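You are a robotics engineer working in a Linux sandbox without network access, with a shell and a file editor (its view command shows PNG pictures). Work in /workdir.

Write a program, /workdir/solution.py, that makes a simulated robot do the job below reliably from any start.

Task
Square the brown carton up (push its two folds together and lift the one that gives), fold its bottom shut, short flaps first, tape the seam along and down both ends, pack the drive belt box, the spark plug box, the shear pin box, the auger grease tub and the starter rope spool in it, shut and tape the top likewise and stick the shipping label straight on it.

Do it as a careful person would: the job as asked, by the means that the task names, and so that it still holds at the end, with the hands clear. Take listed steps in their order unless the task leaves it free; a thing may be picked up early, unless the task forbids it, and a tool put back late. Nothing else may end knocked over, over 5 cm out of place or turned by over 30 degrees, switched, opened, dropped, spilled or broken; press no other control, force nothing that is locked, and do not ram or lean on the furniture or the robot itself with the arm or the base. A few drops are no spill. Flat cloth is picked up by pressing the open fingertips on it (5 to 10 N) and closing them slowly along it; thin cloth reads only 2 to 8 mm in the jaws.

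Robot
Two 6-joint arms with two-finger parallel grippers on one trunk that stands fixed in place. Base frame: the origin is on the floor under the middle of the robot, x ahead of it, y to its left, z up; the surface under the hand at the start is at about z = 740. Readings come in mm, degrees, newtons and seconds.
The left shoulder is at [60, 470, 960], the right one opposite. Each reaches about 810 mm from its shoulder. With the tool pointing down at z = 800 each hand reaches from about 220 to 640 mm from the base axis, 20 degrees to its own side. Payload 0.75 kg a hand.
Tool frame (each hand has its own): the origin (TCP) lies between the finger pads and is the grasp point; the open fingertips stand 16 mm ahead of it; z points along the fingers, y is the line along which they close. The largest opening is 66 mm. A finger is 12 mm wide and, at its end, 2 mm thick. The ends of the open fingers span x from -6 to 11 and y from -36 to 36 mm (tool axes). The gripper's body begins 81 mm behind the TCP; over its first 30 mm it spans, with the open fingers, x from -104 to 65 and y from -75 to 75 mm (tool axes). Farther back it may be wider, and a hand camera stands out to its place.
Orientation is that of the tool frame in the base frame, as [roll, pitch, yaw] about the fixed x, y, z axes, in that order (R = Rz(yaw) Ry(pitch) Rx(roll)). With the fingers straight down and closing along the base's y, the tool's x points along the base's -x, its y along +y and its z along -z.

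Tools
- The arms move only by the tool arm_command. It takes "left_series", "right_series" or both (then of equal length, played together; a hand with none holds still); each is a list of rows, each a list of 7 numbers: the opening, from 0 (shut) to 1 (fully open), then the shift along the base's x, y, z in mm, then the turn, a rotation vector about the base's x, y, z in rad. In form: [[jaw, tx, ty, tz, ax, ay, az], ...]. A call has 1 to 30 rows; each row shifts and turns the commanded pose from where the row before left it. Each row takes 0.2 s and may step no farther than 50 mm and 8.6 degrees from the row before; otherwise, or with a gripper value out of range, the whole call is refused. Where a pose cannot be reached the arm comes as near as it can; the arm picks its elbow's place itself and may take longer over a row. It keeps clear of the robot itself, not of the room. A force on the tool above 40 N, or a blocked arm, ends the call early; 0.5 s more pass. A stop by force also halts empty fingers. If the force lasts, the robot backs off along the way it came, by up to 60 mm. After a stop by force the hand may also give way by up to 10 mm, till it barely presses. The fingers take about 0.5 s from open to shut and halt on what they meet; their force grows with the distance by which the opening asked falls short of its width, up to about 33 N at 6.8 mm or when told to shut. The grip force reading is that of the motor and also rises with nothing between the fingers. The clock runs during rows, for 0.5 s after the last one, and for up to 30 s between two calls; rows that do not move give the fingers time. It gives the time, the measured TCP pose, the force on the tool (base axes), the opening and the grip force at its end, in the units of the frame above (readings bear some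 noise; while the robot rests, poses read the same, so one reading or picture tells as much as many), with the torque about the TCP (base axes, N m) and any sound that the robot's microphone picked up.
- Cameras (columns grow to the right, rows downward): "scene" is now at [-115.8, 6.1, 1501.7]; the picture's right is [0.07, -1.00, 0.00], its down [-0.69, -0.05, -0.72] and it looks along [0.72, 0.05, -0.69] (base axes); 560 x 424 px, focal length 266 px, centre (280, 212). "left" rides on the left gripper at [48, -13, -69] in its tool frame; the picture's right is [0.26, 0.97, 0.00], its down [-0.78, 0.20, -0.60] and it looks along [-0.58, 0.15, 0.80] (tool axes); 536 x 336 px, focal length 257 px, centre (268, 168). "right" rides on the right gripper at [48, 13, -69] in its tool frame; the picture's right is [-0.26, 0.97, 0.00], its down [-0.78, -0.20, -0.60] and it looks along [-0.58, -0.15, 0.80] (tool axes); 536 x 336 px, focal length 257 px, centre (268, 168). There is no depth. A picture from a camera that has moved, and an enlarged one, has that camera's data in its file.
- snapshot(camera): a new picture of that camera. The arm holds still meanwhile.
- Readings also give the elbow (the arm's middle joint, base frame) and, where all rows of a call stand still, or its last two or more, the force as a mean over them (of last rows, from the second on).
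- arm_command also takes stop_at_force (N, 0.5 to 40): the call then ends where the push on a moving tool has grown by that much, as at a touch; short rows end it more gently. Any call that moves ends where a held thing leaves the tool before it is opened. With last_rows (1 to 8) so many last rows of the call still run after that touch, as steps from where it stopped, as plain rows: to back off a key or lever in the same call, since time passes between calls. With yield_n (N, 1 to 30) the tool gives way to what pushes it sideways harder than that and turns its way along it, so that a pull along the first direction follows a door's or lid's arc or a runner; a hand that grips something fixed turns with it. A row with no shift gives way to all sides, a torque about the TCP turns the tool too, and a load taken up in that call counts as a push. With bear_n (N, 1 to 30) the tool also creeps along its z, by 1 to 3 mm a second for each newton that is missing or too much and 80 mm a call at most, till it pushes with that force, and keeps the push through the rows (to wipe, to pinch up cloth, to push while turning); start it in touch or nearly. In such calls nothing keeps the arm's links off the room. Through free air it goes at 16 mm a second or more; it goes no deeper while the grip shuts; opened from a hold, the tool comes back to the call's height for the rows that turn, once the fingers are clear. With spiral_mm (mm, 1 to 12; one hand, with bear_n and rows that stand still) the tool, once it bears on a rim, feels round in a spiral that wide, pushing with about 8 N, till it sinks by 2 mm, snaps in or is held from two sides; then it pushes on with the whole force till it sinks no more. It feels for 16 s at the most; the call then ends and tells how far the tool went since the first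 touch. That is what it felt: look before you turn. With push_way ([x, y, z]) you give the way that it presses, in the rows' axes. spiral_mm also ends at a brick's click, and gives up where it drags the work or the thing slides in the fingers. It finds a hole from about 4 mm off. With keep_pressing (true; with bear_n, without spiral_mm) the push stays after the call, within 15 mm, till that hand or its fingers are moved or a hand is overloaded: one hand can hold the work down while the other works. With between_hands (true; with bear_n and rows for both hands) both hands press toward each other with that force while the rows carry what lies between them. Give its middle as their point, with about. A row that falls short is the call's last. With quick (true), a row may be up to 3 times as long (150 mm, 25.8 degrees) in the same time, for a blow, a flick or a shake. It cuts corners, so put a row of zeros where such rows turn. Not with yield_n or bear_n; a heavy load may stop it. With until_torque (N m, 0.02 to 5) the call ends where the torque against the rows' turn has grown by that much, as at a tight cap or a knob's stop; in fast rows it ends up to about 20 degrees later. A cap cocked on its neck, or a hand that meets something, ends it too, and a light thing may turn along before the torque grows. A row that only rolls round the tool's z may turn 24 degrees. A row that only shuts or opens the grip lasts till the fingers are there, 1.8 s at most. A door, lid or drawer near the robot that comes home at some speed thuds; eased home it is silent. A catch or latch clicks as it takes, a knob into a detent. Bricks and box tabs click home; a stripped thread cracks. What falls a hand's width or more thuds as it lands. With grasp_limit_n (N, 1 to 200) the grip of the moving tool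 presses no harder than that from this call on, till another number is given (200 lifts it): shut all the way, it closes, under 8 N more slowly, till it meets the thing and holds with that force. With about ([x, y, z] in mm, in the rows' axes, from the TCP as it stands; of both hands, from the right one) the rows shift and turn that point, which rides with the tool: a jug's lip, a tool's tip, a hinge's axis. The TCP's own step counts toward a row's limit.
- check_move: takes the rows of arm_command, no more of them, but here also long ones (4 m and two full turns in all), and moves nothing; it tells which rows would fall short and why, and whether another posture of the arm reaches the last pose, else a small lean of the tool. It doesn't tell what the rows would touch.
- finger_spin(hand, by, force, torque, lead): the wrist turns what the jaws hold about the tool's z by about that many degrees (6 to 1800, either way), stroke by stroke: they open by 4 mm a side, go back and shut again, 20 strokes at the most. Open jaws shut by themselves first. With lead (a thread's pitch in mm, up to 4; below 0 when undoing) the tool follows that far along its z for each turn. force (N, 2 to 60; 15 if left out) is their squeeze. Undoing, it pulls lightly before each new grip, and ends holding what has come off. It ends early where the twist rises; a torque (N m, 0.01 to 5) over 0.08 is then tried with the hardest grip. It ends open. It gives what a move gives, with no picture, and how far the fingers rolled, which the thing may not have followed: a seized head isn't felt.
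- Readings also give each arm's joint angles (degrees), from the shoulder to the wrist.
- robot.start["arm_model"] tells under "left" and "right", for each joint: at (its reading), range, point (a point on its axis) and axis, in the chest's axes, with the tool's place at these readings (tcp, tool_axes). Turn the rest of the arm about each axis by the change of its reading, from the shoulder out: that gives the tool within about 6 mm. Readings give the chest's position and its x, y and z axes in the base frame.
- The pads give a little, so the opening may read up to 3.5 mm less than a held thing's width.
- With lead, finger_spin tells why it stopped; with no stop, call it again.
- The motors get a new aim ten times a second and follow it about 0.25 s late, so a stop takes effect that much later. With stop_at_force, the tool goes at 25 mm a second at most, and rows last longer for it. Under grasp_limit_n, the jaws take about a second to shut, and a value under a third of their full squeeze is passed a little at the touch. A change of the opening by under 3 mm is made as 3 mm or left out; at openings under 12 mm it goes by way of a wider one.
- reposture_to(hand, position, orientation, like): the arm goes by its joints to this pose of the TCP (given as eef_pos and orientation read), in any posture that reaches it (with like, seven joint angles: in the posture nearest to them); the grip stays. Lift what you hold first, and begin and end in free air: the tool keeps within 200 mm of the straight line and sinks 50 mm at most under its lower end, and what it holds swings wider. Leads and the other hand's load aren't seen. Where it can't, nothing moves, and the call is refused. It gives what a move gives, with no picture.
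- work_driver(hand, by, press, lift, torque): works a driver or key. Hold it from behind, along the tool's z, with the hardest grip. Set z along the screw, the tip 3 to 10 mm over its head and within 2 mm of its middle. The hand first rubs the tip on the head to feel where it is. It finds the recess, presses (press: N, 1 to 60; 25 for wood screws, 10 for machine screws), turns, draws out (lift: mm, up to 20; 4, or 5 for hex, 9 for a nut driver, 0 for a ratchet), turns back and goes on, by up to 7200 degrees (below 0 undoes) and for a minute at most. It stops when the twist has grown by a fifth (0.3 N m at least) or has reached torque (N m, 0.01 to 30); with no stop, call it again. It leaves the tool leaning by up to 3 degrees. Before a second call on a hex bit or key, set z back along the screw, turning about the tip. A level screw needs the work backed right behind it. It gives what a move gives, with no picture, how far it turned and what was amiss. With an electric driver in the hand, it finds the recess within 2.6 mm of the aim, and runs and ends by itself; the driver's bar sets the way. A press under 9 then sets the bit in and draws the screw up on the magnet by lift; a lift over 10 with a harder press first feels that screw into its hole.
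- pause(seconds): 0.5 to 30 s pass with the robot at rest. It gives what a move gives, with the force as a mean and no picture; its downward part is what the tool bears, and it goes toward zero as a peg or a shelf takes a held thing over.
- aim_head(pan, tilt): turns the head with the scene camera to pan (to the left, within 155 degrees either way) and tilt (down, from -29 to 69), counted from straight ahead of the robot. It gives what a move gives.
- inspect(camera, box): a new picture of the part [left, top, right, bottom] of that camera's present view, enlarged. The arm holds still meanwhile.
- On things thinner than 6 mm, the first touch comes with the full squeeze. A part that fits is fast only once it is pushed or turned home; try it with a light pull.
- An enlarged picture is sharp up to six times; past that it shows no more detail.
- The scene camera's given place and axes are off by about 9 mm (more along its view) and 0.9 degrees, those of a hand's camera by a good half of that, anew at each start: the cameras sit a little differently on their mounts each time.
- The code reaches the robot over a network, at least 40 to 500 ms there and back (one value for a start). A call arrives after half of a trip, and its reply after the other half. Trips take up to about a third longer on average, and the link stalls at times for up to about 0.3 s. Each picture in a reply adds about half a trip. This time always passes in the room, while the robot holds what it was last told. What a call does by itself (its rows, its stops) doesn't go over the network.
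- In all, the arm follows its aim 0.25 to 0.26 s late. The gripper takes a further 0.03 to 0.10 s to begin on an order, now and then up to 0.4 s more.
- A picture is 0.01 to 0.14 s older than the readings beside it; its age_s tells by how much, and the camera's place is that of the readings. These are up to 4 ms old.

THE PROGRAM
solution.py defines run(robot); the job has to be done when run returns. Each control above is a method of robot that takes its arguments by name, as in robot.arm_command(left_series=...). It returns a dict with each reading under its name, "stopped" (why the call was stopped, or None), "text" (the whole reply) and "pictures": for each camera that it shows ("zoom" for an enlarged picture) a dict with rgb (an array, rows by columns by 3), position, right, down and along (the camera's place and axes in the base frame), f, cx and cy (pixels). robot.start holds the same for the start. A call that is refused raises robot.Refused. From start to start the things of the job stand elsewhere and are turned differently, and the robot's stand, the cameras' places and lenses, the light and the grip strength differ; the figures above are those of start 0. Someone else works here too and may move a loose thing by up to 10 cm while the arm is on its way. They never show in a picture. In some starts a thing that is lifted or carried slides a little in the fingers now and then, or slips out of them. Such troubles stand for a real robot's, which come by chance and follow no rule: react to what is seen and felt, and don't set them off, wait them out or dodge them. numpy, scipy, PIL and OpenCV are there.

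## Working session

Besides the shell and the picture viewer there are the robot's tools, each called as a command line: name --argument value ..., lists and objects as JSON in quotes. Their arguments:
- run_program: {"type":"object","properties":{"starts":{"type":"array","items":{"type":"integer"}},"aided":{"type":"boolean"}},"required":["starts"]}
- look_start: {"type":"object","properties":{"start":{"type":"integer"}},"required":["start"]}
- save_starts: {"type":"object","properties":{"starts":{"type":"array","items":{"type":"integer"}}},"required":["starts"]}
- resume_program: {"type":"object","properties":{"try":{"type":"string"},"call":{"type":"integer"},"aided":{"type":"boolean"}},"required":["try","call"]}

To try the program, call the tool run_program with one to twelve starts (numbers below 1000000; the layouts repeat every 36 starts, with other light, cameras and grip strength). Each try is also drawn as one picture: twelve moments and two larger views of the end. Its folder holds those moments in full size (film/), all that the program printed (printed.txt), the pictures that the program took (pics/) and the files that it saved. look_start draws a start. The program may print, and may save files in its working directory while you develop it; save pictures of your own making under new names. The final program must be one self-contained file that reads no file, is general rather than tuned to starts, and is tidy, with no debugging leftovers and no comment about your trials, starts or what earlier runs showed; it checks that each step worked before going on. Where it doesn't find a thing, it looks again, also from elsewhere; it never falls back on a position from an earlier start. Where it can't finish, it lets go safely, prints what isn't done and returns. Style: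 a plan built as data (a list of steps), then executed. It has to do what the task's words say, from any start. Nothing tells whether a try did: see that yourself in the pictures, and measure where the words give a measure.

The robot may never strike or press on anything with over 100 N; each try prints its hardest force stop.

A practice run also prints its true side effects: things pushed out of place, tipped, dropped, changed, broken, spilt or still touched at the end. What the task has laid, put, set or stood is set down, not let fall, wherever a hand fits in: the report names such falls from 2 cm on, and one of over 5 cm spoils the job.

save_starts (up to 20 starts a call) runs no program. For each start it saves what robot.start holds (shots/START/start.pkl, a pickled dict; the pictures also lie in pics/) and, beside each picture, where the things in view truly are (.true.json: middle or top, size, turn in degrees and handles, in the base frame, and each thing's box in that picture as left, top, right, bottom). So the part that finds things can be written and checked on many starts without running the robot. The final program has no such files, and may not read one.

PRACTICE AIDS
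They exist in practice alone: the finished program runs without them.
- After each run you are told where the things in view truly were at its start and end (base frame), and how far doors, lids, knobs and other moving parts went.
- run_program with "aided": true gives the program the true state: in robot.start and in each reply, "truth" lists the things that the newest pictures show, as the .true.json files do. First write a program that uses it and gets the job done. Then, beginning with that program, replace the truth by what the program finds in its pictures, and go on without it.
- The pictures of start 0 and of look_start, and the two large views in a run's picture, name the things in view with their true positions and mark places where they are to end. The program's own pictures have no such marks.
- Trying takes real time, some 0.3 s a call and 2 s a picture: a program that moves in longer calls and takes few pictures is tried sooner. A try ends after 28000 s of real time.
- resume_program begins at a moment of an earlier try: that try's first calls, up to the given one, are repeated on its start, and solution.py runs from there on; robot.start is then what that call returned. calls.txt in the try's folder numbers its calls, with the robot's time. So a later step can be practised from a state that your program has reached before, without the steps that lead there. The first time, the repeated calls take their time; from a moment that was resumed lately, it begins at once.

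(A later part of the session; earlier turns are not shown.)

```bash
cd /workdir; cat s2/d_things.py s2/e_eyes.py s2/f_find.py
```

```text
# ---------------------------------------------------------------- the things on the bench

LONG, SHORT, WALL, FLAP, BOARD = 220.0, 150.0, 101.0, 76.0, 3.2
SHORT_SIDES, LONG_SIDES = (0, 2), (1, 3)
HALF = vec(LONG / 2 + BOARD, SHORT / 2 + BOARD)
ON_FLAPS, UPRIGHT = 916.5, 844.0  # height of the rim
FLAT_TOP, FLOOR = 751.0, 747.0


class Carton:
    """Four walls and eight flaps.

    The frame lies in the middle of the rim that is being worked on, with x along the seam and z out of the opening.
    Sides 0 to 3 face +x, +y, -x and -y; shear is the angle between the walls; flaps count inward from in line with them.
    """

    def __init__(self, rim, shear, flaps, far_flaps):
        self.rim, self.shear, self.flaps, self.far_flaps = rim, shear, vec(*flaps), vec(*far_flaps)

    @classmethod
    def lying(cls, middle, yaw, shear=2.0):
        """The carton on its front wall, with its bottom as the rim."""
        R = np.column_stack([heading(yaw), -Z, heading(yaw + 90)])
        return cls(Pose(vec(*middle[:2], TABLE + BOARD + SHORT / 2 * sin(shear)) + WALL / 2 * R[:, 2], R), shear, [0] * 4, [0] * 4)

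    @property
    def middle(self):
        return self.rim @ (-WALL / 2 * Z)

    @property
    def stands(self):
        return self.rim.R[2, 2] > 0.9

    @property
    def is_flat(self):
        return self.shear < 10

    def holds(self, point):
        x, y, z = self.rim.inv() @ point
        return self.stands and abs(x) < HALF[0] and abs(y) < HALF[1] and -WALL < z < -30

    def at(self, rim):
        return Carton(rim, self.shear, self.flaps, self.far_flaps)

    def changed(self, by):
        """The carton after changes of its x, y and heading, of its shear and of its four flaps."""
        shear = max(2, self.shear + by[3])
        if self.stands:
            rim = self.rim.turned(Z, by[2]).shifted(vec(*by[:2], 0))
        else:
            rim = Carton.lying(self.middle[:2] + by[:2], self.rim.yaw + by[2], shear).rim
        return Carton(rim, shear, self.flaps + by[4:], self.far_flaps)

    def facing_left(self):
        """The same carton with its frame turned, if need be, so that side 0 is the one for the left hand."""
        if cos(self.rim.yaw - 125) > 0:
            return self
        return Carton(self.rim.rolled(), self.shear, np.roll(self.flaps, 2), np.roll(self.far_flaps, 2))

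    def from_other_end(self):
        order = [0, 3, 2, 1]
        return Carton(self.rim @ Pose(-WALL * Z, turn(X, 180)), 180 - self.shear, self.far_flaps[order], self.flaps[order])

    def wall(self, side):
        """A wall's frame, in the middle of its edge at the rim: x along that edge and y outward."""
        middle = (LONG / 2 * X, SHORT / 2 * heading(self.shear))[side % 2] * (1 if side < 2 else -1)
        R = turn(Z, (self.shear - 180, 0, self.shear, 180)[side])
        return self.rim @ Pose(middle + BOARD / 2 * R[:, 1], R)

    def flap(self, side, angle, far=False):
        """A flap's frame, in the middle of its crease: x along the crease, y out of its outer face, z to its free edge."""
        drop = 4.0 * (side in SHORT_SIDES)
        crease = Pose((drop - WALL) * Z, turn(Y, 180)) if far else Pose(-drop * Z)
        return self.wall(side) @ crease @ Pose(0 * Z, turn(X, angle))

    def panels(self, without=()):
        """Walls, flaps (but for those on some sides of the rim) and far flaps, as blocks."""
        walls, flaps, far_flaps = [], [], []
        for side, width in enumerate((SHORT, LONG) * 2):
            height = WALL - 8.0 * (side in SHORT_SIDES)
            walls.append(Block(self.wall(side) @ Pose(-WALL / 2 * Z), (width + BOARD, BOARD, height)))
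            far_flaps.append(Block(self.flap(side, self.far_flaps[side], True) @ Pose(FLAP / 2 * Z), (width - 4, BOARD, FLAP)))
            if side not in without:
                flaps.append(Block(self.flap(side, self.flaps[side]) @ Pose(FLAP / 2 * Z), (width - 4, BOARD, FLAP)))
        return walls + flaps + far_flaps

    def blocks(self):
        if self.is_flat:
            return [Block(level(*self.middle, self.rim.yaw), (LONG + SHORT + 4, WALL + 2 * FLAP, 14))]
        return self.panels()


def box(middle, size):
    return middle + CORNERS * size / 2


def drum(diameter, *heights, middle=(0, 0, 0)):
    return np.array([diameter / 2 * heading(a) + z * Z for a in range(0, 360, 15) for z in heights]) + middle


class Thing:
    """Something rigid that lies level, with its frame at a height z; its pose is None while it is not known or is held.

    It is known by its parts, (points, colour), and kept clear of as boxes, (middle, size).
    """

    yaws = range(0, 360, 15)
    middle, radius = 0 * Z, 110  # of a close look
    pose = None

    def blocks(self):
        return [Block(self.pose @ Pose(middle), size) for middle, size in self.boxes] if self.pose else []


class Good(Thing):
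    """One of the things to pack: its length, width and height, its slot (x, y) in the carton, and its colour or its parts."""

    def __init__(self, name, size, slot, looks):
        self.name, self.size, self.slot, self.is_round = name, vec(*size), slot, not isinstance(looks, str)
        self.parts = looks if self.is_round else [(box(0, self.size), looks)]
        self.yaws = [0] if self.is_round else range(0, 180, 15)
        self.z, self.packed = TABLE + self.size[2] / 2, False

    def outline(self):
        """Points on its edges, in its own frame."""
        if self.is_round:
            return np.array([heading(a) + z * Z for a in range(0, 360, 30) for z in (-1, 1)]) * self.size / 2
        return grid(np.linspace(-1, 1, 5), (-1, 1), (-1, 1)) * self.size / 2

    def blocks(self):
        if self.pose is None or self.packed:
            return []
        if self.is_round:
            return [Block(self.pose.rolled(a), self.size * [0.92, 0.4, 1]) for a in (0, 45, 90, 135)]
        return [Block(self.pose, self.size)]


GOODS = [('drive belt box', (115, 48, 26), (-40, -33), 'green'),
         ('spark plug box', (86, 26, 24), (-57, 33), 'yellow'),
         ('shear pin box', (64, 42, 28), (60, -33), 'blue'),
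         ('auger grease tub', (49, 49, 36), (17, 33), [(drum(49, 18, z), 'red') for z in (-14, 11, 18)]),
         ('starter rope spool', (48, 48, 30), (73, 33), [(drum(39, 15), 'pale'), (drum(48, 15), 'grey')])]

ROLLER = 12.0
ROLL = vec(-105.5, 59.5, 0)
GUN_BALLS = np.vstack([[[x, 33.5, 0, 18] for x in (-280, -250, -220, -170, -140)],
                       [[*(ROLL + z * Z + 42 * heading(a)), 12] for a in range(0, 360, 40) for z in (-15, 15)],
                       grid((-70, -35, 0), [0], (-16, 16), [12])])
GUN_GRIP = Pose([-204, 33.5, -9.4], axes(leaning(X, 50), -Y))  # the tool in the frame of the gun as it hangs in the jaws


class Gun(Thing):
    """Its frame lies in its roller, with x from the handle to the head and z along the roller's axle."""

    name, z = 'tape gun', TABLE + 29
    middle, radius = vec(-140, 20, 0), 170
    head = [(drum(73, 24, middle=ROLL + [1, 1.5, 0]), 'red'), (drum(108, -24, 24, middle=ROLL + [1, 1.5, 0]), 'warm'),
            (drum(2 * ROLLER, 24, middle=(0, 1.5, 0)), 'dark')]
    parts = [*head, (box(vec(-228, 34, 0), vec(127, 17, 31)), 'red')]
    boxes = [((-234, 33.5, 0), (120, 22, 32)), (ROLL, (108, 108, 56)), ((-85, 22, 0), (196, 68, 56))]
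    grip = None  # the tool in its frame while it is held
    taken_at = None  # the tool's pose as it took the handle


LABEL = [(box(0, vec(114, 76, 0)), 'white')]


class Feeder(Thing):
    """Its frame lies in the middle of the waiting label, with x from the label's free end inward."""

    name, z = 'label', TABLE + 75
    parts = [*LABEL, (box(69 * X, vec(14, 90, 0)), 'dark'), *((box(vec(30, y, 0), vec(80, 10, 0)), 'dark') for y in (-48, 48))]
    boxes = [((26, 0, -38), (118, 120, 74))]


class Leaflet(Thing):
    """The board with the instructions; its frame lies in the middle of its foot, with x toward its back."""

    def __init__(self, pose=None):
        self.pose = pose

    board = Block(Pose([96, 0, 132], turn(Y, 36)), (10, 420, 328))
    parts = [(board.corners(), 'white')]

    def blocks(self):
        return [Block(self.pose @ self.board.pose, 2 * self.board.half)] if self.pose else []


# ---------------------------------------------------------------- looking

# Postures, left and right, from which the hand cameras see the bench at many angles.
SURVEY_POSTURES = [((63, 39, 61, -49, 89, -150), (34, -5, 92, 16, 88, 63)),
                   ((55, 33, 48, -28, 78, -123), (22, -7, 111, 10, 53, 129)),
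                   ((51, -3, 132, -80, 36, -44), (50, 31, 61, -16, 62, 150)),
                   ((24, 16, 80, 21, 75, 12), (60, 17, 78, 10, 67, 105)),
                   ((32, 21, 72, -2, 76, 96), (46, 51, 37, 40, 88, 22)),
                   ((7, 14, 104, 45, 71, 95), (72, 19, 75, -33, 75, -78)),
                   ((39, 0, 110, -24, 51, 104), (54, 16, 97, -49, 32, -148)),
                   ((39, 39, 35, 25, 90, 129), (29, 10, 90, 26, 82, -30))]
UNSEEN = [STAND, Block(Pose([450, 0, 780]), (600, 1400, 80)), *Leaflet(Pose([590, 0, TABLE])).blocks()]


class Cameras:
    """Takes pictures and gives them with the true places of their cameras."""

    def __init__(self, rig):
        self.rig = rig
        self.scene_error = np.zeros(6)
        self.scene = None
        self.wood = dict.fromkeys(('scene', *HANDS), np.zeros(3))

    def whole(self):
        self.scene = View(self.rig.call('snapshot', camera='scene')['pictures']['scene'], self.wood['scene'])
        self.scene.place = nudged(self.scene.given, self.scene_error)
        return self.scene

    def zoom(self, point, radius):
        """An enlarged picture from the scene camera that shows so many millimetres around a point."""
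        size = vec(*self.scene.rgb.shape[1::-1])
        half = np.clip(self.scene.f * radius / ((point - self.scene.place.p) @ self.scene.place.R[:, 2]), 35, 200) * size / size[1]
        middle = np.clip(self.scene.pixels(point), half, size - half)
        part = [int(round(v)) for v in (*(middle - half), *(middle + half))]
        view = View(self.rig.call('inspect', camera='scene', box=part)['pictures']['zoom'], self.wood['scene'])
        view.place = nudged(view.given, self.scene_error)
        return view

    def tiles(self):
        return [self.zoom(vec(x, y, TABLE), 150) for x in (330, 580) for y in (480, 160, -160, -480)]

    def overview(self):
        return [self.zoom(vec(430, y, TABLE), 230) for y in (400, 0, -400)]

    def mount(self, hand, view):
        return forward(hand, self.rig.read_joints(hand)).inv() @ view.given

    def from_hand(self, hand):
        view = View(self.rig.call('snapshot', camera=hand)['pictures'][hand], self.wood[hand])
        view.place = nudged(self.rig.pose(hand) @ self.mount(hand, view), self.rig.arms[hand].mount)
        return view

    def calibrate(self):
        """Finds the joints' offsets and the cameras' true places, by tying what the hands see to what the head sees."""
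        self.rig.call('aim_head', pan=0, tilt=52)
        self.scene_error = np.zeros(6)
        self.whole()
        views, ties = {'scene': self.tiles(), 'left': [], 'right': []}, []
        grain = Grain(views['scene'])
        for postures in SURVEY_POSTURES:
            self.rig.travel(dict(zip(HANDS, np.array(postures, float))), UNSEEN)
            for hand in HANDS:
                view = self.from_hand(hand)
                views[hand].append(view)
                tie = grain.tie(view, 7.2)
                if tie:
                    ties.append((hand, self.rig.read_joints(hand), self.mount(hand, view), *tie))
        self.rig.travel(dict.fromkeys(HANDS, HOME), UNSEEN)
        if min(sum(tie[0] == hand for tie in ties) for hand in HANDS) < 4:
            raise Stuck('a hand camera does not find the bench')
        x = calibrate(ties, grain.place)
        for arm, own in zip(self.rig.arms.values(), x[:24].reshape(2, 12)):
            arm.offset, arm.mount = own[:6], own[6:]
        self.scene_error = x[24:]
        self.wood = {camera: wood_tones(own) for camera, own in views.items()}
        self.whole()


SURE, LIKELY = 0.55, 0.3  # how much of a thing a view shows
LOOKOUTS = [('left', 480), ('left', 250), ('left', 30), ('right', -200), ('right', -450)]
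TAPE_SPOTS = {'start': [grid(range(-102, -30, 4), (-8, 8), [3])],
              'finish': [grid(range(-102, 103, 4), (-8, 8), [3]), grid([HALF[0]], (-8, 8), range(-34, -9, 3))]}


class Eyes:
    """What is known of the things on the bench, and the looks that renew it."""

    def __init__(self, robot):
        self.rig = Rig(robot)
        self.cameras = Cameras(self.rig)
        self.goods = [Good(*good) for good in GOODS]
        self.gun, self.feeder, self.leaflet = Gun(), Feeder(), Leaflet()
        self.carton = None

    def obstacles(self, *without):
        things = [*self.goods, self.carton, self.gun, self.feeder, self.leaflet]
        return [STAND] + [block for thing in things if thing and thing not in without for block in thing.blocks()]

    def park(self, *hands):
        self.rig.travel(dict.fromkeys(sorted(hands or HANDS, key=lambda h: -self.rig.pose(h).p[2]), HOME), self.obstacles())

    def find_everything(self):
        likeness = Likeness(self.cameras.whole(), Leaflet.parts)
        leaflet = best_of(likeness.fit(level(x, y, TABLE, 0)) for x, y in grid((550, 680), (-250, 0, 250)))
        self.leaflet.pose = leaflet.pose if leaflet.share > LIKELY else None
        self.find_carton()
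        views = self.cameras.overview()
        for thing in (self.gun, self.feeder, *self.goods):
            self.find(thing, views)

    # -------------------------------------------- the rigid things

    def looks(self, thing, views):
        """Views in which to seek a thing: those at hand, of where it was, of the whole bench, and from the hands."""
        yield views
        if thing.pose:
            yield [self.cameras.zoom(thing.pose @ thing.middle, thing.radius)]
        yield self.cameras.overview()
        for hand, y in LOOKOUTS:
            if not len(self.rig.arms[hand].held):
                lookout = tip_pose(vec(330, y, 1000), axes(leaning(-X, 15), -Y))
                self.rig.travel({hand: inverse(hand, lookout, 1)}, self.obstacles())
                view = self.cameras.from_hand(hand)
                self.park(hand)
                yield [view]

    def sight(self, thing, view):
        """Where a view shows a thing best: on the bench, in the carton, or on the carton while that is flat."""
        flat = self.carton.is_flat
        blocks = self.obstacles(thing, *self.goods, flat and self.carton)[1:]
        sighting = search(view, thing.parts, thing.z, thing.yaws, blocks)
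        if flat and sighting.pose and self.carton.blocks()[0].distance(vec(*sighting.pose.p[:2], TABLE + 5)) < -4:
            return search(view, thing.parts, thing.z + FLAT_TOP - TABLE, thing.yaws, blocks)
        return sighting

    def find(self, thing, views=()):
        best = NOTHING
        for more in self.looks(thing, views):
            best = best_of([best, *(self.sight(thing, view) for view in more)])
            if best.share > SURE or best.share > LIKELY and self.carton.holds(best.pose.p):
                break
        if best.share < LIKELY:
            raise Stuck(f'the {thing.name} is not to be seen')
        thing.pose, thing.packed = best.pose, self.carton.holds(best.pose.p)

    def find_goods(self):
        views = self.cameras.overview()
        for good in self.goods:
            self.find(good, views)

    def check_place(self, thing, hand):
        """Makes sure that a thing is still where a hand is about to work on it, and gives its small shift, if any."""
        if thing is self.carton:
            was = Pose(thing.middle, thing.rim.R)
            likeness = self.look_at_carton(thing)
            seen = likeness.place(likeness.place(thing, False), True)
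            if max(vec(*was.gap(Pose(seen.middle, seen.rim.R))) / [8, 4]) > 1:
                raise Stuck('the carton has been moved')
            return Pose(0 * Z)
        view = self.cameras.from_hand(hand) if thing in self.goods else self.cameras.zoom(thing.pose @ thing.middle, thing.radius)
        was, seen = thing.pose, Likeness(view, thing.parts).fit(thing.pose, len(thing.yaws) > 1)
        if seen.share < LIKELY or max(vec(*was.gap(seen.pose)) / [15, 10]) > 1:
            raise Stuck(f'the {thing.name} has been moved')
        if max(vec(*was.gap(seen.pose)) / [6, 4]) > 1:
            thing.pose = seen.pose
        return thing.pose @ was.inv()

    def find_gun_in_hand(self):
        """Finds how the gun has swung and slid in the jaws."""
        tool, gun = self.rig.pose('right'), self.gun
        view = self.cameras.zoom(tool @ gun.grip.inv() @ vec(-80, 30, 0), 130)
        likeness, scale = Likeness(view, gun.head), view.f / length(tool.p - view.place.p)

        def grip(x):
            return GUN_GRIP.turned(Y, x[0]).turned(Z, x[1]).shifted(vec(x[2], 0, x[3]))

        def score(x):
            return likeness.total(tool @ grip(x).inv()) / scale ** 2 - vec(0, 40, 2, 2) @ np.square(x)

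        found = grip(climb(score, max((vec(swing, 0, 0, 0) for swing in range(-30, 31, 3)), key=score), vec(2, 1, 3, 3), 3)[1])
        if likeness.share(tool @ found.inv()) < SURE:
            raise Stuck('the tape gun is not to be seen in the hand')
        gun.grip, self.rig.arms['right'].held = found, placed(found.inv(), GUN_BALLS)

    # -------------------------------------------- the carton, its tape and its label

    def look_at_carton(self, carton):
        return CartonLikeness(self.cameras.zoom(carton.middle, 190), self.leaflet.blocks())

    def fit_carton(self, guesses):
        """Fits the best of some guesses in a close view, and again if it lies off that view's middle."""
        likeness = self.look_at_carton(guesses[0])
        best = max(map(likeness.fit, guesses), key=lambda sighting: likeness.total(sighting.pose))
        if length(best.pose.middle - guesses[0].middle) > 35:
            return self.look_at_carton(best.pose).fit(best.pose)
        return best

    def postures(self):
        """The ways in which the carton may lie or stand, from what has been done to it."""
        if self.carton is None:
            return [Carton.lying(0 * Z, 0)]
        if max(*self.carton.flaps, *self.carton.far_flaps) > 30:
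            return [self.carton]
        lying = [Carton.lying(0 * Z, self.carton.rim.yaw, shear) for shear in (2, 35, 80)]
        return [*lying, Carton(level(0, 0, ON_FLAPS, self.carton.rim.yaw), 88, [0] * 4, [0] * 4)]

    def guess_carton(self):
        """The likeliest places and postures of the carton, from the brown that the scene camera shows on the bench."""
        view = self.cameras.whole()
        likeness = CartonLikeness(view, self.leaflet.blocks())
        spots = CHART[::10, ::10][MID_BENCH[::10, ::10]]
        pixel = view.pixels(spots[sample(blur(likeness.brown, 20), view.pixels(spots)[None]).argmax()])
        guesses = []
        for posture, swing in itertools.product(self.postures(), range(0, 180, 45)):
            shift = on_level(view.place, view.rays(pixel), posture.middle[2]) - posture.middle
            guesses.append(likeness.place(posture.changed(vec(*shift[:2], swing, 0, 0, 0, 0, 0)), False))
        guesses = sorted(guesses, key=lambda guess: -likeness.area(guess.panels()))[:2]
        return [guess.changed(swing * np.eye(8)[2]) for guess in guesses for swing in (0, 180)]

    def find_carton(self):
        best = self.fit_carton([self.carton]) if self.carton else NOTHING
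        if best.share < 0.5:
            best = best_of([best, self.fit_carton(self.guess_carton())])
        if best.share < 0.4:
            raise Stuck('the carton is not to be seen')
        self.carton = best.pose.facing_left() if best.pose.stands else best.pose

    def tape_lies(self, part):
        """Whether the tape covers the seam, and the near end wall, as far as a part of the taping should have brought it."""
        view = self.cameras.zoom(self.carton.rim.p, 130)
        orange = np.float32(view.shows('orange'))
        return all(sample(orange, view.pixels(self.carton.rim @ spots)[None]).mean() > 0.92 for spots in TAPE_SPOTS[part])

    def label_waits(self, hand):
        return Likeness(self.cameras.from_hand(hand), LABEL).share(self.feeder.pose) > 0.05

    def find_label(self):
        """The label's pose in the frame of the carton's rim; None if it is not on the top."""
        rim = self.carton.rim
        label = search(self.cameras.zoom(rim.p, 130), LABEL, rim.p[2] + BOARD, range(0, 180, 15), self.leaflet.blocks())
        return rim.inv() @ label.pose if label.share > SURE and length(label.pose.p - rim.p) < 70 else None
```

```bash
cd /workdir; sed -n 1,340p s2/g_job.py
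```

```text
# ---------------------------------------------------------------- the job

# Places (x, y, heading) where both arms can do their part.
FLAT_PLACE = (370, 45, 90)
FOLDING_PLACE = (348, -25, 136)
PACKING_PLACE = (345, 8, 136)
START_PLACE = (348, 95, 131)  # for the tape's start
FINISH_PLACE = (392, -62, 155)  # for the tape's finish
LABELLING_PLACE = (395, 10, 155)
TURNING_PLACE = (395, 70, 92)  # of the diagonal about which the carton is turned over

END = HALF[0] + ROLLER  # the roller's middle when it bears on an end wall
TOP = ROLLER + BOARD / 2
ON_HANDLE = tip_pose(vec(-196.5, 33.5, -16), axes(-Z, -Y))

# The roller's strokes: its middle (x, z) over the seam, how far the handle leans back, and its push (N) ahead and down.
STROKES = {
    'start': [(-END - 45, 20, 50, 0, 0), (-END - 15, -32, 57, 0, 0), (-END, -32, 57, 11, 0), (-END, 8, 57, 11, 0),
              (-END + 3, 30, 50, 0, 0), (-97, 34, 36, 0, 0), (-100, TOP, 32, 2, 9), (-60, TOP, 22, 2, 9),
              (-20, TOP, 15, 2, 9), (-30, 50, 20, 0, 0), (-70, 90, 35, 0, 0)],
    'finish': [(-50, 70, 0, 0, 0), (-50, TOP + 5, 0, 0, 0), (-45, TOP, 0, 2, 9), (20, TOP, -5, 2, 9), (60, TOP, -20, 2, 9),
               (105, TOP, -34, 2, 9), (108, 36, -36, 0, 0), (END + 18, 30, -48, 0, 0), (END + 14, -2, -58, 0, 0),
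               (END, -2, -58, -16, 0), (END, -20, -58, -20, 0), (END, -38, -58, -20, 0), (END + 20, -40, -50, 0, 0),
               (END + 25, 0, -35, 0, 0), (END + 25, 50, -25, 0, 0), (END - 10, 90, -20, 0, 0)]}
LABEL_PLACES = [level(0, y, 3, yaw) for y in (-30, 30) for yaw in (180, 0)]


def on_flap(carton, side, key, face, sway, edgewise):
    """Shut fingertips on a flap's outer (1) or inner (-1) face; the key is (flap angle, way from its crease, lean)."""
    angle, reach, lean = key
    along, out, _ = carton.wall(side).R.T
    point = carton.flap(side, angle) @ vec(0, face * (6 if edgewise else 3), reach)
    return tip_pose(point, turn(out, sway) @ axes(leaning(-out, lean), -along if edgewise else out))


def on_corner(carton, corner, depth, gap, lean):
    """Open fingers astride one of the carton's upright edges, each on one wall."""
    out = carton.rim.R @ unit([*corner, 0])
    point = carton.rim @ vec(*(HALF * corner + [corner[1] * SHORT / 2 * cos(carton.shear), 0]), -depth)
    return tip_pose(point + out * (gap - OPENING / 2), axes(leaning(-out, lean), np.cross(Z, out)))


def both_rolls(cost, path):
    return [(cost, path), (cost, [pose.rolled() for pose in path])]


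class Job(Eyes):
    """The steps of the job, and the checks that tell whether they are done."""

    def __init__(self, robot):
        super().__init__(robot)
        self.done = set()
        self.label_grip = None  # the tool in the label's frame while it is held
        self.label = None  # where it sticks, in the frame of the carton's rim

    # -------------------------------------------- getting there and back

    def approach(self, choice, openings=None, watched=None):
        """Brings the hands to the starts of their chosen ways, makes sure that the work is still there, and gives the paths."""
        self.rig.travel({hand: way.postures[0] for hand, way in choice.items()}, self.obstacles(), openings)
        self.rig.settle({hand: way.path[0] for hand, way in choice.items()}, 3)
        shift = self.check_place(watched, next(iter(choice))) if watched else Pose(0 * Z)
        return {hand: [shift @ pose for pose in way.path] for hand, way in choice.items()}

    def approach_to(self, thing, variants, openings, touched=None, enough=12.0):
        """Chooses how the hands will work on a thing, and approaches it."""
        openings = openings if isinstance(openings, dict) else dict.fromkeys(HANDS, openings)
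        choice = self.rig.choose(variants, self.obstacles(thing), thing.blocks() if touched is None else touched, openings, enough)
        return self.approach(choice, openings, thing)

    def move_through(self, paths, part, **how):
        self.rig.move({hand: path[part] for hand, path in paths.items()}, **how)

    def stand_back_and_look(self, expected):
        self.carton = expected
        self.park()
        self.find_carton()

    def draw_back(self, hand):
        self.rig.arms[hand].aim = None
        if np.abs(self.rig.joints(hand) - HOME).max() > 5:
            pose = self.rig.pose(hand)
            with suppress(Stuck):
                self.rig.move({hand: [pose.backed(15).shifted(10 * Z), pose.backed(45).shifted(45 * Z)]})

    def recover(self):
        """Draws the hands back from a step that went wrong, and looks at the carton anew."""
        if self.holds_gun() and self.rig.width('right') < 10:
            self.gun.grip = None
            self.rig.arms['right'].unload()
        pinching = {hand: 30 for hand, arm in self.rig.arms.items() if arm.opening < 1 < self.rig.width(hand) and not len(arm.held)}
        if pinching:
            self.rig.grip(pinching)
        for hand in sorted(HANDS, reverse=True):
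            self.draw_back(hand)
        self.park()
        if self.carton:
            self.find_carton()

    def let_go(self):
        """Puts the gun back, if the job ends with it in the hand, and takes the hands clear."""
        if self.holds_gun():
            self.put_gun_back()
        self.park()

    def calibrate(self):
        self.rig.travel(dict.fromkeys(HANDS, HOME), UNSEEN)
        self.cameras.calibrate()
        self.done.add('calibrated')

    def is_calibrated(self):
        return 'calibrated' in self.done

    def knows_the_bench(self):
        return all(thing.pose for thing in (self.gun, self.feeder, *self.goods))

    # -------------------------------------------- the goods

    def pick_ways(self, hand, good, grip):
        """Ways to take a good with a grip; a box that is met a little askew comes into line as the jaws shut."""
        if good.is_round:
            stances = [(0, yaw, 0) for yaw in range(0, 360, 20)]
        else:
            stances = [(0.4 * abs(skew) + 0.025 * sway ** 2, yaw + skew, sway)
                       for yaw in (0, 180) for skew in (0, -12, 12, -24, 24) for sway in (0, -12, 12, -22, 22)]
        options = []
        for cost, yaw, sway in stances:
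            down = level(*good.pose.p, good.pose.yaw + yaw) @ Pose(abs(sway) * 0.27 * Z, turn(X, sway)) @ grip
            options.append((cost, [down.backed(30).shifted(45 * Z), down.backed(35), down, down.shifted(55 * Z)]))
        return self.rig.ways(hand, options, self.obstacles(good), good.blocks(), self.opening_for(good), 10)

    @staticmethod
    def opening_for(good):
        return min(OPENING, good.size[1] + 30)

    @staticmethod
    def grip_on(good, lean):
        return tip_pose(vec(5 * sin(lean), 0, 9 + 6 * abs(sin(lean)) - good.size[2] / 2), axes(leaning(X, lean), Y))

    def plan_transfer(self, hand, good, targets, leans, into=None):
        """The best grip, way to pick and way to put, for taking a good to one of some (cost, pose) targets."""
        best = np.inf, None
        blocks, touched, rise = self.obstacles(good, into), into.blocks() if into else [], 185 if into else 60
        for lean in leans:
            grip = self.grip_on(good, lean)
            picks = self.pick_ways(hand, good, grip)
            if not picks or picks[0].score + 0.1 * abs(lean) - 10 > best[0]:
                continue
            options = [(cost, [(target @ grip).shifted(rise * Z), target @ grip]) for cost, target in targets]
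            puts = self.rig.ways(hand, options, blocks, touched, good.size[1] + 10, 10)
            if puts and picks[0].score + puts[0].score + 0.1 * abs(lean) < best[0]:
                best = picks[0].score + puts[0].score + 0.1 * abs(lean), (grip, picks[0], puts[0])
        return best[1]

    def transfer(self, hand, good, grip, pick, put):
        """Takes a good from one place to another; if it cannot be set down there, it goes back to where it lay."""
        rig, arm = self.rig, self.rig.arms[hand]
        _, near, down, lifted = self.approach({hand: pick}, {hand: self.opening_for(good)}, good)[hand]
        rig.move({hand: near})
        rig.settle({hand: near})
        rig.move({hand: down}, step=12)
        rig.grip({hand: 0})
        if not good.size[1] - 7 < rig.width(hand) < good.size[1] + 9:
            rig.grip({hand: self.opening_for(good)})
            raise Stuck(f'the jaws have missed the {good.name}')
        good.pose, arm.held = None, np.c_[grip.inv() @ good.outline(), np.full(len(good.outline()), 2)]
        try:
            rig.move({hand: lifted}, step=15)
            self.set_down(hand, good, grip, put)
        except Stuck:
            if len(arm.held):
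                self.draw_back(hand)
                self.set_down(hand, good, grip, pick._replace(path=[lifted, down], postures=pick.postures[::-1]))
            raise

    def set_down(self, hand, good, grip, way):
        rig, arm = self.rig, self.rig.arms[hand]
        above, down = self.approach({hand: way})[hand]
        rig.settle({hand: above}, 1.5)
        if rig.width(hand) < good.size[1] - 9:
            arm.unload()
            raise Stuck(f'the {good.name} has slipped out')
        rig.move({hand: down.shifted(15 * Z)}, step=15)
        rig.move({hand: down}, step=6, rest=1)
        rig.grip({hand: min(OPENING, good.size[1] + 10)})
        good.pose = down @ grip.inv()
        arm.unload()
        rig.move({hand: above}, step=15)

    def is_at_hand(self, good):
        """Whether a good lies clear of the work on the carton, where the left hand can take it for packing."""
        return ((good.pose @ good.outline())[:, 1].min() > 315
                and all(self.pick_ways('left', good, self.grip_on(good, lean)) for lean in (-21, 0)))

    def goods_are_at_hand(self):
        return all(good.pose and self.is_at_hand(good) for good in self.goods)

    def spots_for(self, good, hand, spots, z):
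        """Poses for a good on free spots, lying along the arm's reach, with costs that favour room around it."""
        others, targets = self.obstacles(good, self.carton), []
        for x, y, cost in spots:
            pose = level(x, y, z + good.size[2] / 2 + 1, azimuth(vec(x, y, 0) - SHOULDER[hand]))
            room = min(block.distance(pose @ good.outline()).min() for block in others)
            if room > 20:
                targets += [(cost + 0.4 * max(0, 50 - room), stance) for stance in (pose, pose.rolled())]
        return sorted(targets, key=lambda target: target[0])[:16]

    def put_a_good_aside(self):
        """Moves one good to the left of the bench; one that is too far off goes first onto the flat carton."""
        if 'goods seen' not in self.done:
            self.find_goods()
        self.done.discard('goods seen')
        waiting = [good for good in self.goods if not self.is_at_hand(good)]
        aside = [(x, y, 0.04 * (545 - y) + 0.02 * abs(x - 430)) for x, y in grid(range(290, 600, 15), (360, 385, 430, 455, 480, 520, 545))]
        halfway = [(x, y, 0.03 * abs(y - 40)) for x, y in grid(range(280, 440, 25), range(-50, 100, 25))
                   if self.carton.blocks()[0].distance(vec(x, y, TABLE + 5) + 50 * grid((-1, 1), (-1, 1), [0])).max() < 0]
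        moves = [('left', good, aside, TABLE) for good in sorted(waiting, key=lambda good: -good.pose.p[1])]
        moves += [('right', good, halfway, FLAT_TOP) for good in waiting if good.pose.p[0] > 470]
        for hand, good, spots, z in moves:
            plan = self.plan_transfer(hand, good, self.spots_for(good, hand, spots, z), (0, -20, 20, -35, 35, -50, 50, -62, 62))
            if plan:
                self.transfer(hand, good, *plan)
                self.park(hand)
                self.find_goods()
                return self.done.add('goods seen')
        if waiting:
            raise Stuck('no good can be reached')

    def is_packed(self, index):
        return self.goods[index].packed

    def pack(self, index):
        good, rim = self.goods[index], self.carton.rim
        self.find(good)
        if good.packed:
            return
        x, y = good.slot
        sway = 16 * np.sign(y)
        low = Pose(0 * Z, turn(X, sway)) @ good.outline()
        slot = rim @ Pose([x, y, FLOOR + 2 - low[:, 2].min() - rim.p[2]], turn(X, sway))
        plan = self.plan_transfer('left', good, [(0, slot), (0, slot.rolled())], (0, -8, 8, -15, 15, -21, 21, -27, 27), self.carton)
        if plan is None:
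            raise Stuck(f'there is no way to pack the {good.name}')
        self.transfer('left', good, *plan)
        inside = self.cameras.from_hand('left')
        self.stand_back_and_look(self.carton)
        self.find(good, [inside])

    # -------------------------------------------- setting the carton up

    def is_at(self, place, within=12):
        x, y, yaw = place
        return length(self.carton.middle[:2] - [x, y]) < within and abs(wrap(self.carton.rim.yaw - yaw)) < within / 3

    def lies_to_hand(self):
        return self.is_at(FLAT_PLACE, 20)

    def drag_flat_carton(self):
        """Both hands press on the flat carton and draw it to its place, or as far toward it as they can."""
        start, goal = level(*self.carton.middle[:2], FLAT_TOP, self.carton.rim.yaw), level(*FLAT_PLACE[:2], FLAT_TOP, FLAT_PLACE[2])
        others, outline = self.obstacles(self.carton)[1:], grid(np.linspace(-187, 187, 9), np.linspace(-127, 127, 7), [-5])
        variants = []
        for share, lead in itertools.product((1, 0.6, 0.3), (1, 2.5, 0.4)):
            steps = [Pose(start.toward(goal, t ** (1 / lead) * share).p, start.toward(goal, t ** lead * share).R)
                     for t in np.linspace(0, 1, 6)]
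            room = [min(block.distance(step @ outline).min() for block in others) for step in steps]
            if min(room) < min(8, room[0] - 2):
                continue
            variant = {hand: [] for hand in HANDS}
            for (hand, side), lean, closing in itertools.product(zip(HANDS, (1, -1)), (15, 30), (X, Y)):
                spot = steps[3].R.T @ vec(-25, 85 * side, 0)
                path = [tip_pose(step @ spot, axes(leaning(-side * Y, lean), closing)) for step in steps]
                variant[hand] += both_rolls(30 * (1 - share) + 0.1 * lean, [path[0].shifted(40 * Z), *path, path[-1].shifted(40 * Z)])
            variants.append(variant)
        paths = self.approach_to(self.carton, variants, 0)
        down = dict.fromkeys(HANDS, -12 * Z)
        self.move_through(paths, 1, step=10)
        self.rig.press(down)
        self.move_through(paths, slice(2, -1), step=8, push=down)
        self.move_through(paths, -1, step=10)
        end = paths['left'][-2].p + paths['right'][-2].p - paths['left'][1].p - paths['right'][1].p
        turned = azimuth(paths['left'][-2].p - paths['right'][-2].p) - azimuth(paths['left'][1].p - paths['right'][1].p)
        middle = (paths['left'][1].p + paths['right'][1].p) / 2
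        self.stand_back_and_look(self.carton.at(self.carton.rim.turned(Z, turned, middle).shifted(end / 2)))

    def is_squared(self):
        return 62 < self.carton.shear < 110

    def square_up(self):
        """The left hand backs one fold; the right pushes the other toward it and lifts it, past square, as card springs back."""
        rig, u, shear = self.rig, self.carton.rim.R[:, 0], self.carton.shear
        backed_fold = vec(*self.carton.middle[:2], TABLE) + (LONG + SHORT * cos(shear)) / 2 * u

        def backing(point, lean):
            return tip_pose(point, axes(leaning(-u, lean), u))

        def hooking(point, lean):
            R = axes(leaning(u, lean), u)
            return tip_pose(point + OPENING / 2 * R[:, 1], R)

        free_fold = backed_fold - (LONG + SHORT * cos(shear)) * u + SHORT * (sin(shear) - sin(2)) * Z
        beside = {'left': backing(backed_fold + 11 * u, 25), 'right': hooking(free_fold - 16 * u, 13)}
        above = (40 + SHORT * sin(shear)) * Z
        self.approach_to(self.carton, [{h: [(0, [p.shifted(above), p])] for h, p in beside.items()}], {'left': 0, 'right': OPENING})
        rig.move(beside, step=12)
        rig.press(dict.fromkeys(HANDS, -4 * Z), 2)
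        rig.move({'right': rig.pose('right').shifted(8 * Z)}, rest=2)
        rig.move({'right': rig.pose('right').shifted(22 * u)}, step=6, push={'left': -3 * Z - 8 * u, 'right': 8 * u})
        back, hook = rig.tip('left'), rig.pose('right') @ vec(0, -OPENING / 2, TIP)

        def slide(angle):
            return -np.interp(angle, [50, 86], [0, 100]) * u

        def lifted(angle):
            point = hook + SHORT * (u * (cos(shear) - cos(angle)) + Z * (sin(angle) - sin(shear))) + slide(angle)
            return hooking(point, np.interp(angle, [12, 90], [13, 25]))

        for angle, force in ((6, 14), (11, 24), (22, 10), (35, 7), (50, 5), (68, 5), (86, 5)):
            if angle > shear:
                diagonal = unit(u * (LONG + SHORT * cos(angle)) - Z * SHORT * sin(angle))
                backer = backing(back + slide(angle) + np.interp(angle, [35, 86], [0, 10]) * Z, np.interp(angle, [35, 75], [25, 36]))
                rig.move({'left': backer, 'right': lifted(angle)}, step=8, rest=4 * (force > 20),
                         push={'left': -force * (diagonal @ u) * u, 'right': force * diagonal})
        rig.press({'right': 4 * u - 14 * Z}, 2)
        rig.move({'left': [rig.pose('left').shifted(70 * u + 30 * Z), rig.pose('left').shifted(130 * u + 170 * Z)]})
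        for angle in (95, 105, 120, 135):
            rig.move({'right': lifted(angle)}, step=8, push={'right': 4 * u * (angle < 110) - 14 * Z})
        rig.wait(1)
        rig.move({'right': [lifted(angle) for angle in (120, 105, 90, 78)]}, step=12, push={'right': NO_FORCE})
        rig.move({'right': rig.pose('right').shifted(-20 * u + 50 * Z)})
        self.stand_back_and_look(Carton.lying(backed_fold + slide(86) - (LONG + SHORT * cos(85)) / 2 * u, azimuth(u), 85))

    def stands(self):
        return self.carton.stands

    def stand_up(self):
        """The right hand takes the upper bottom flap and tips the carton onto its open top flaps."""
        rig, carton = self.rig, self.carton
```

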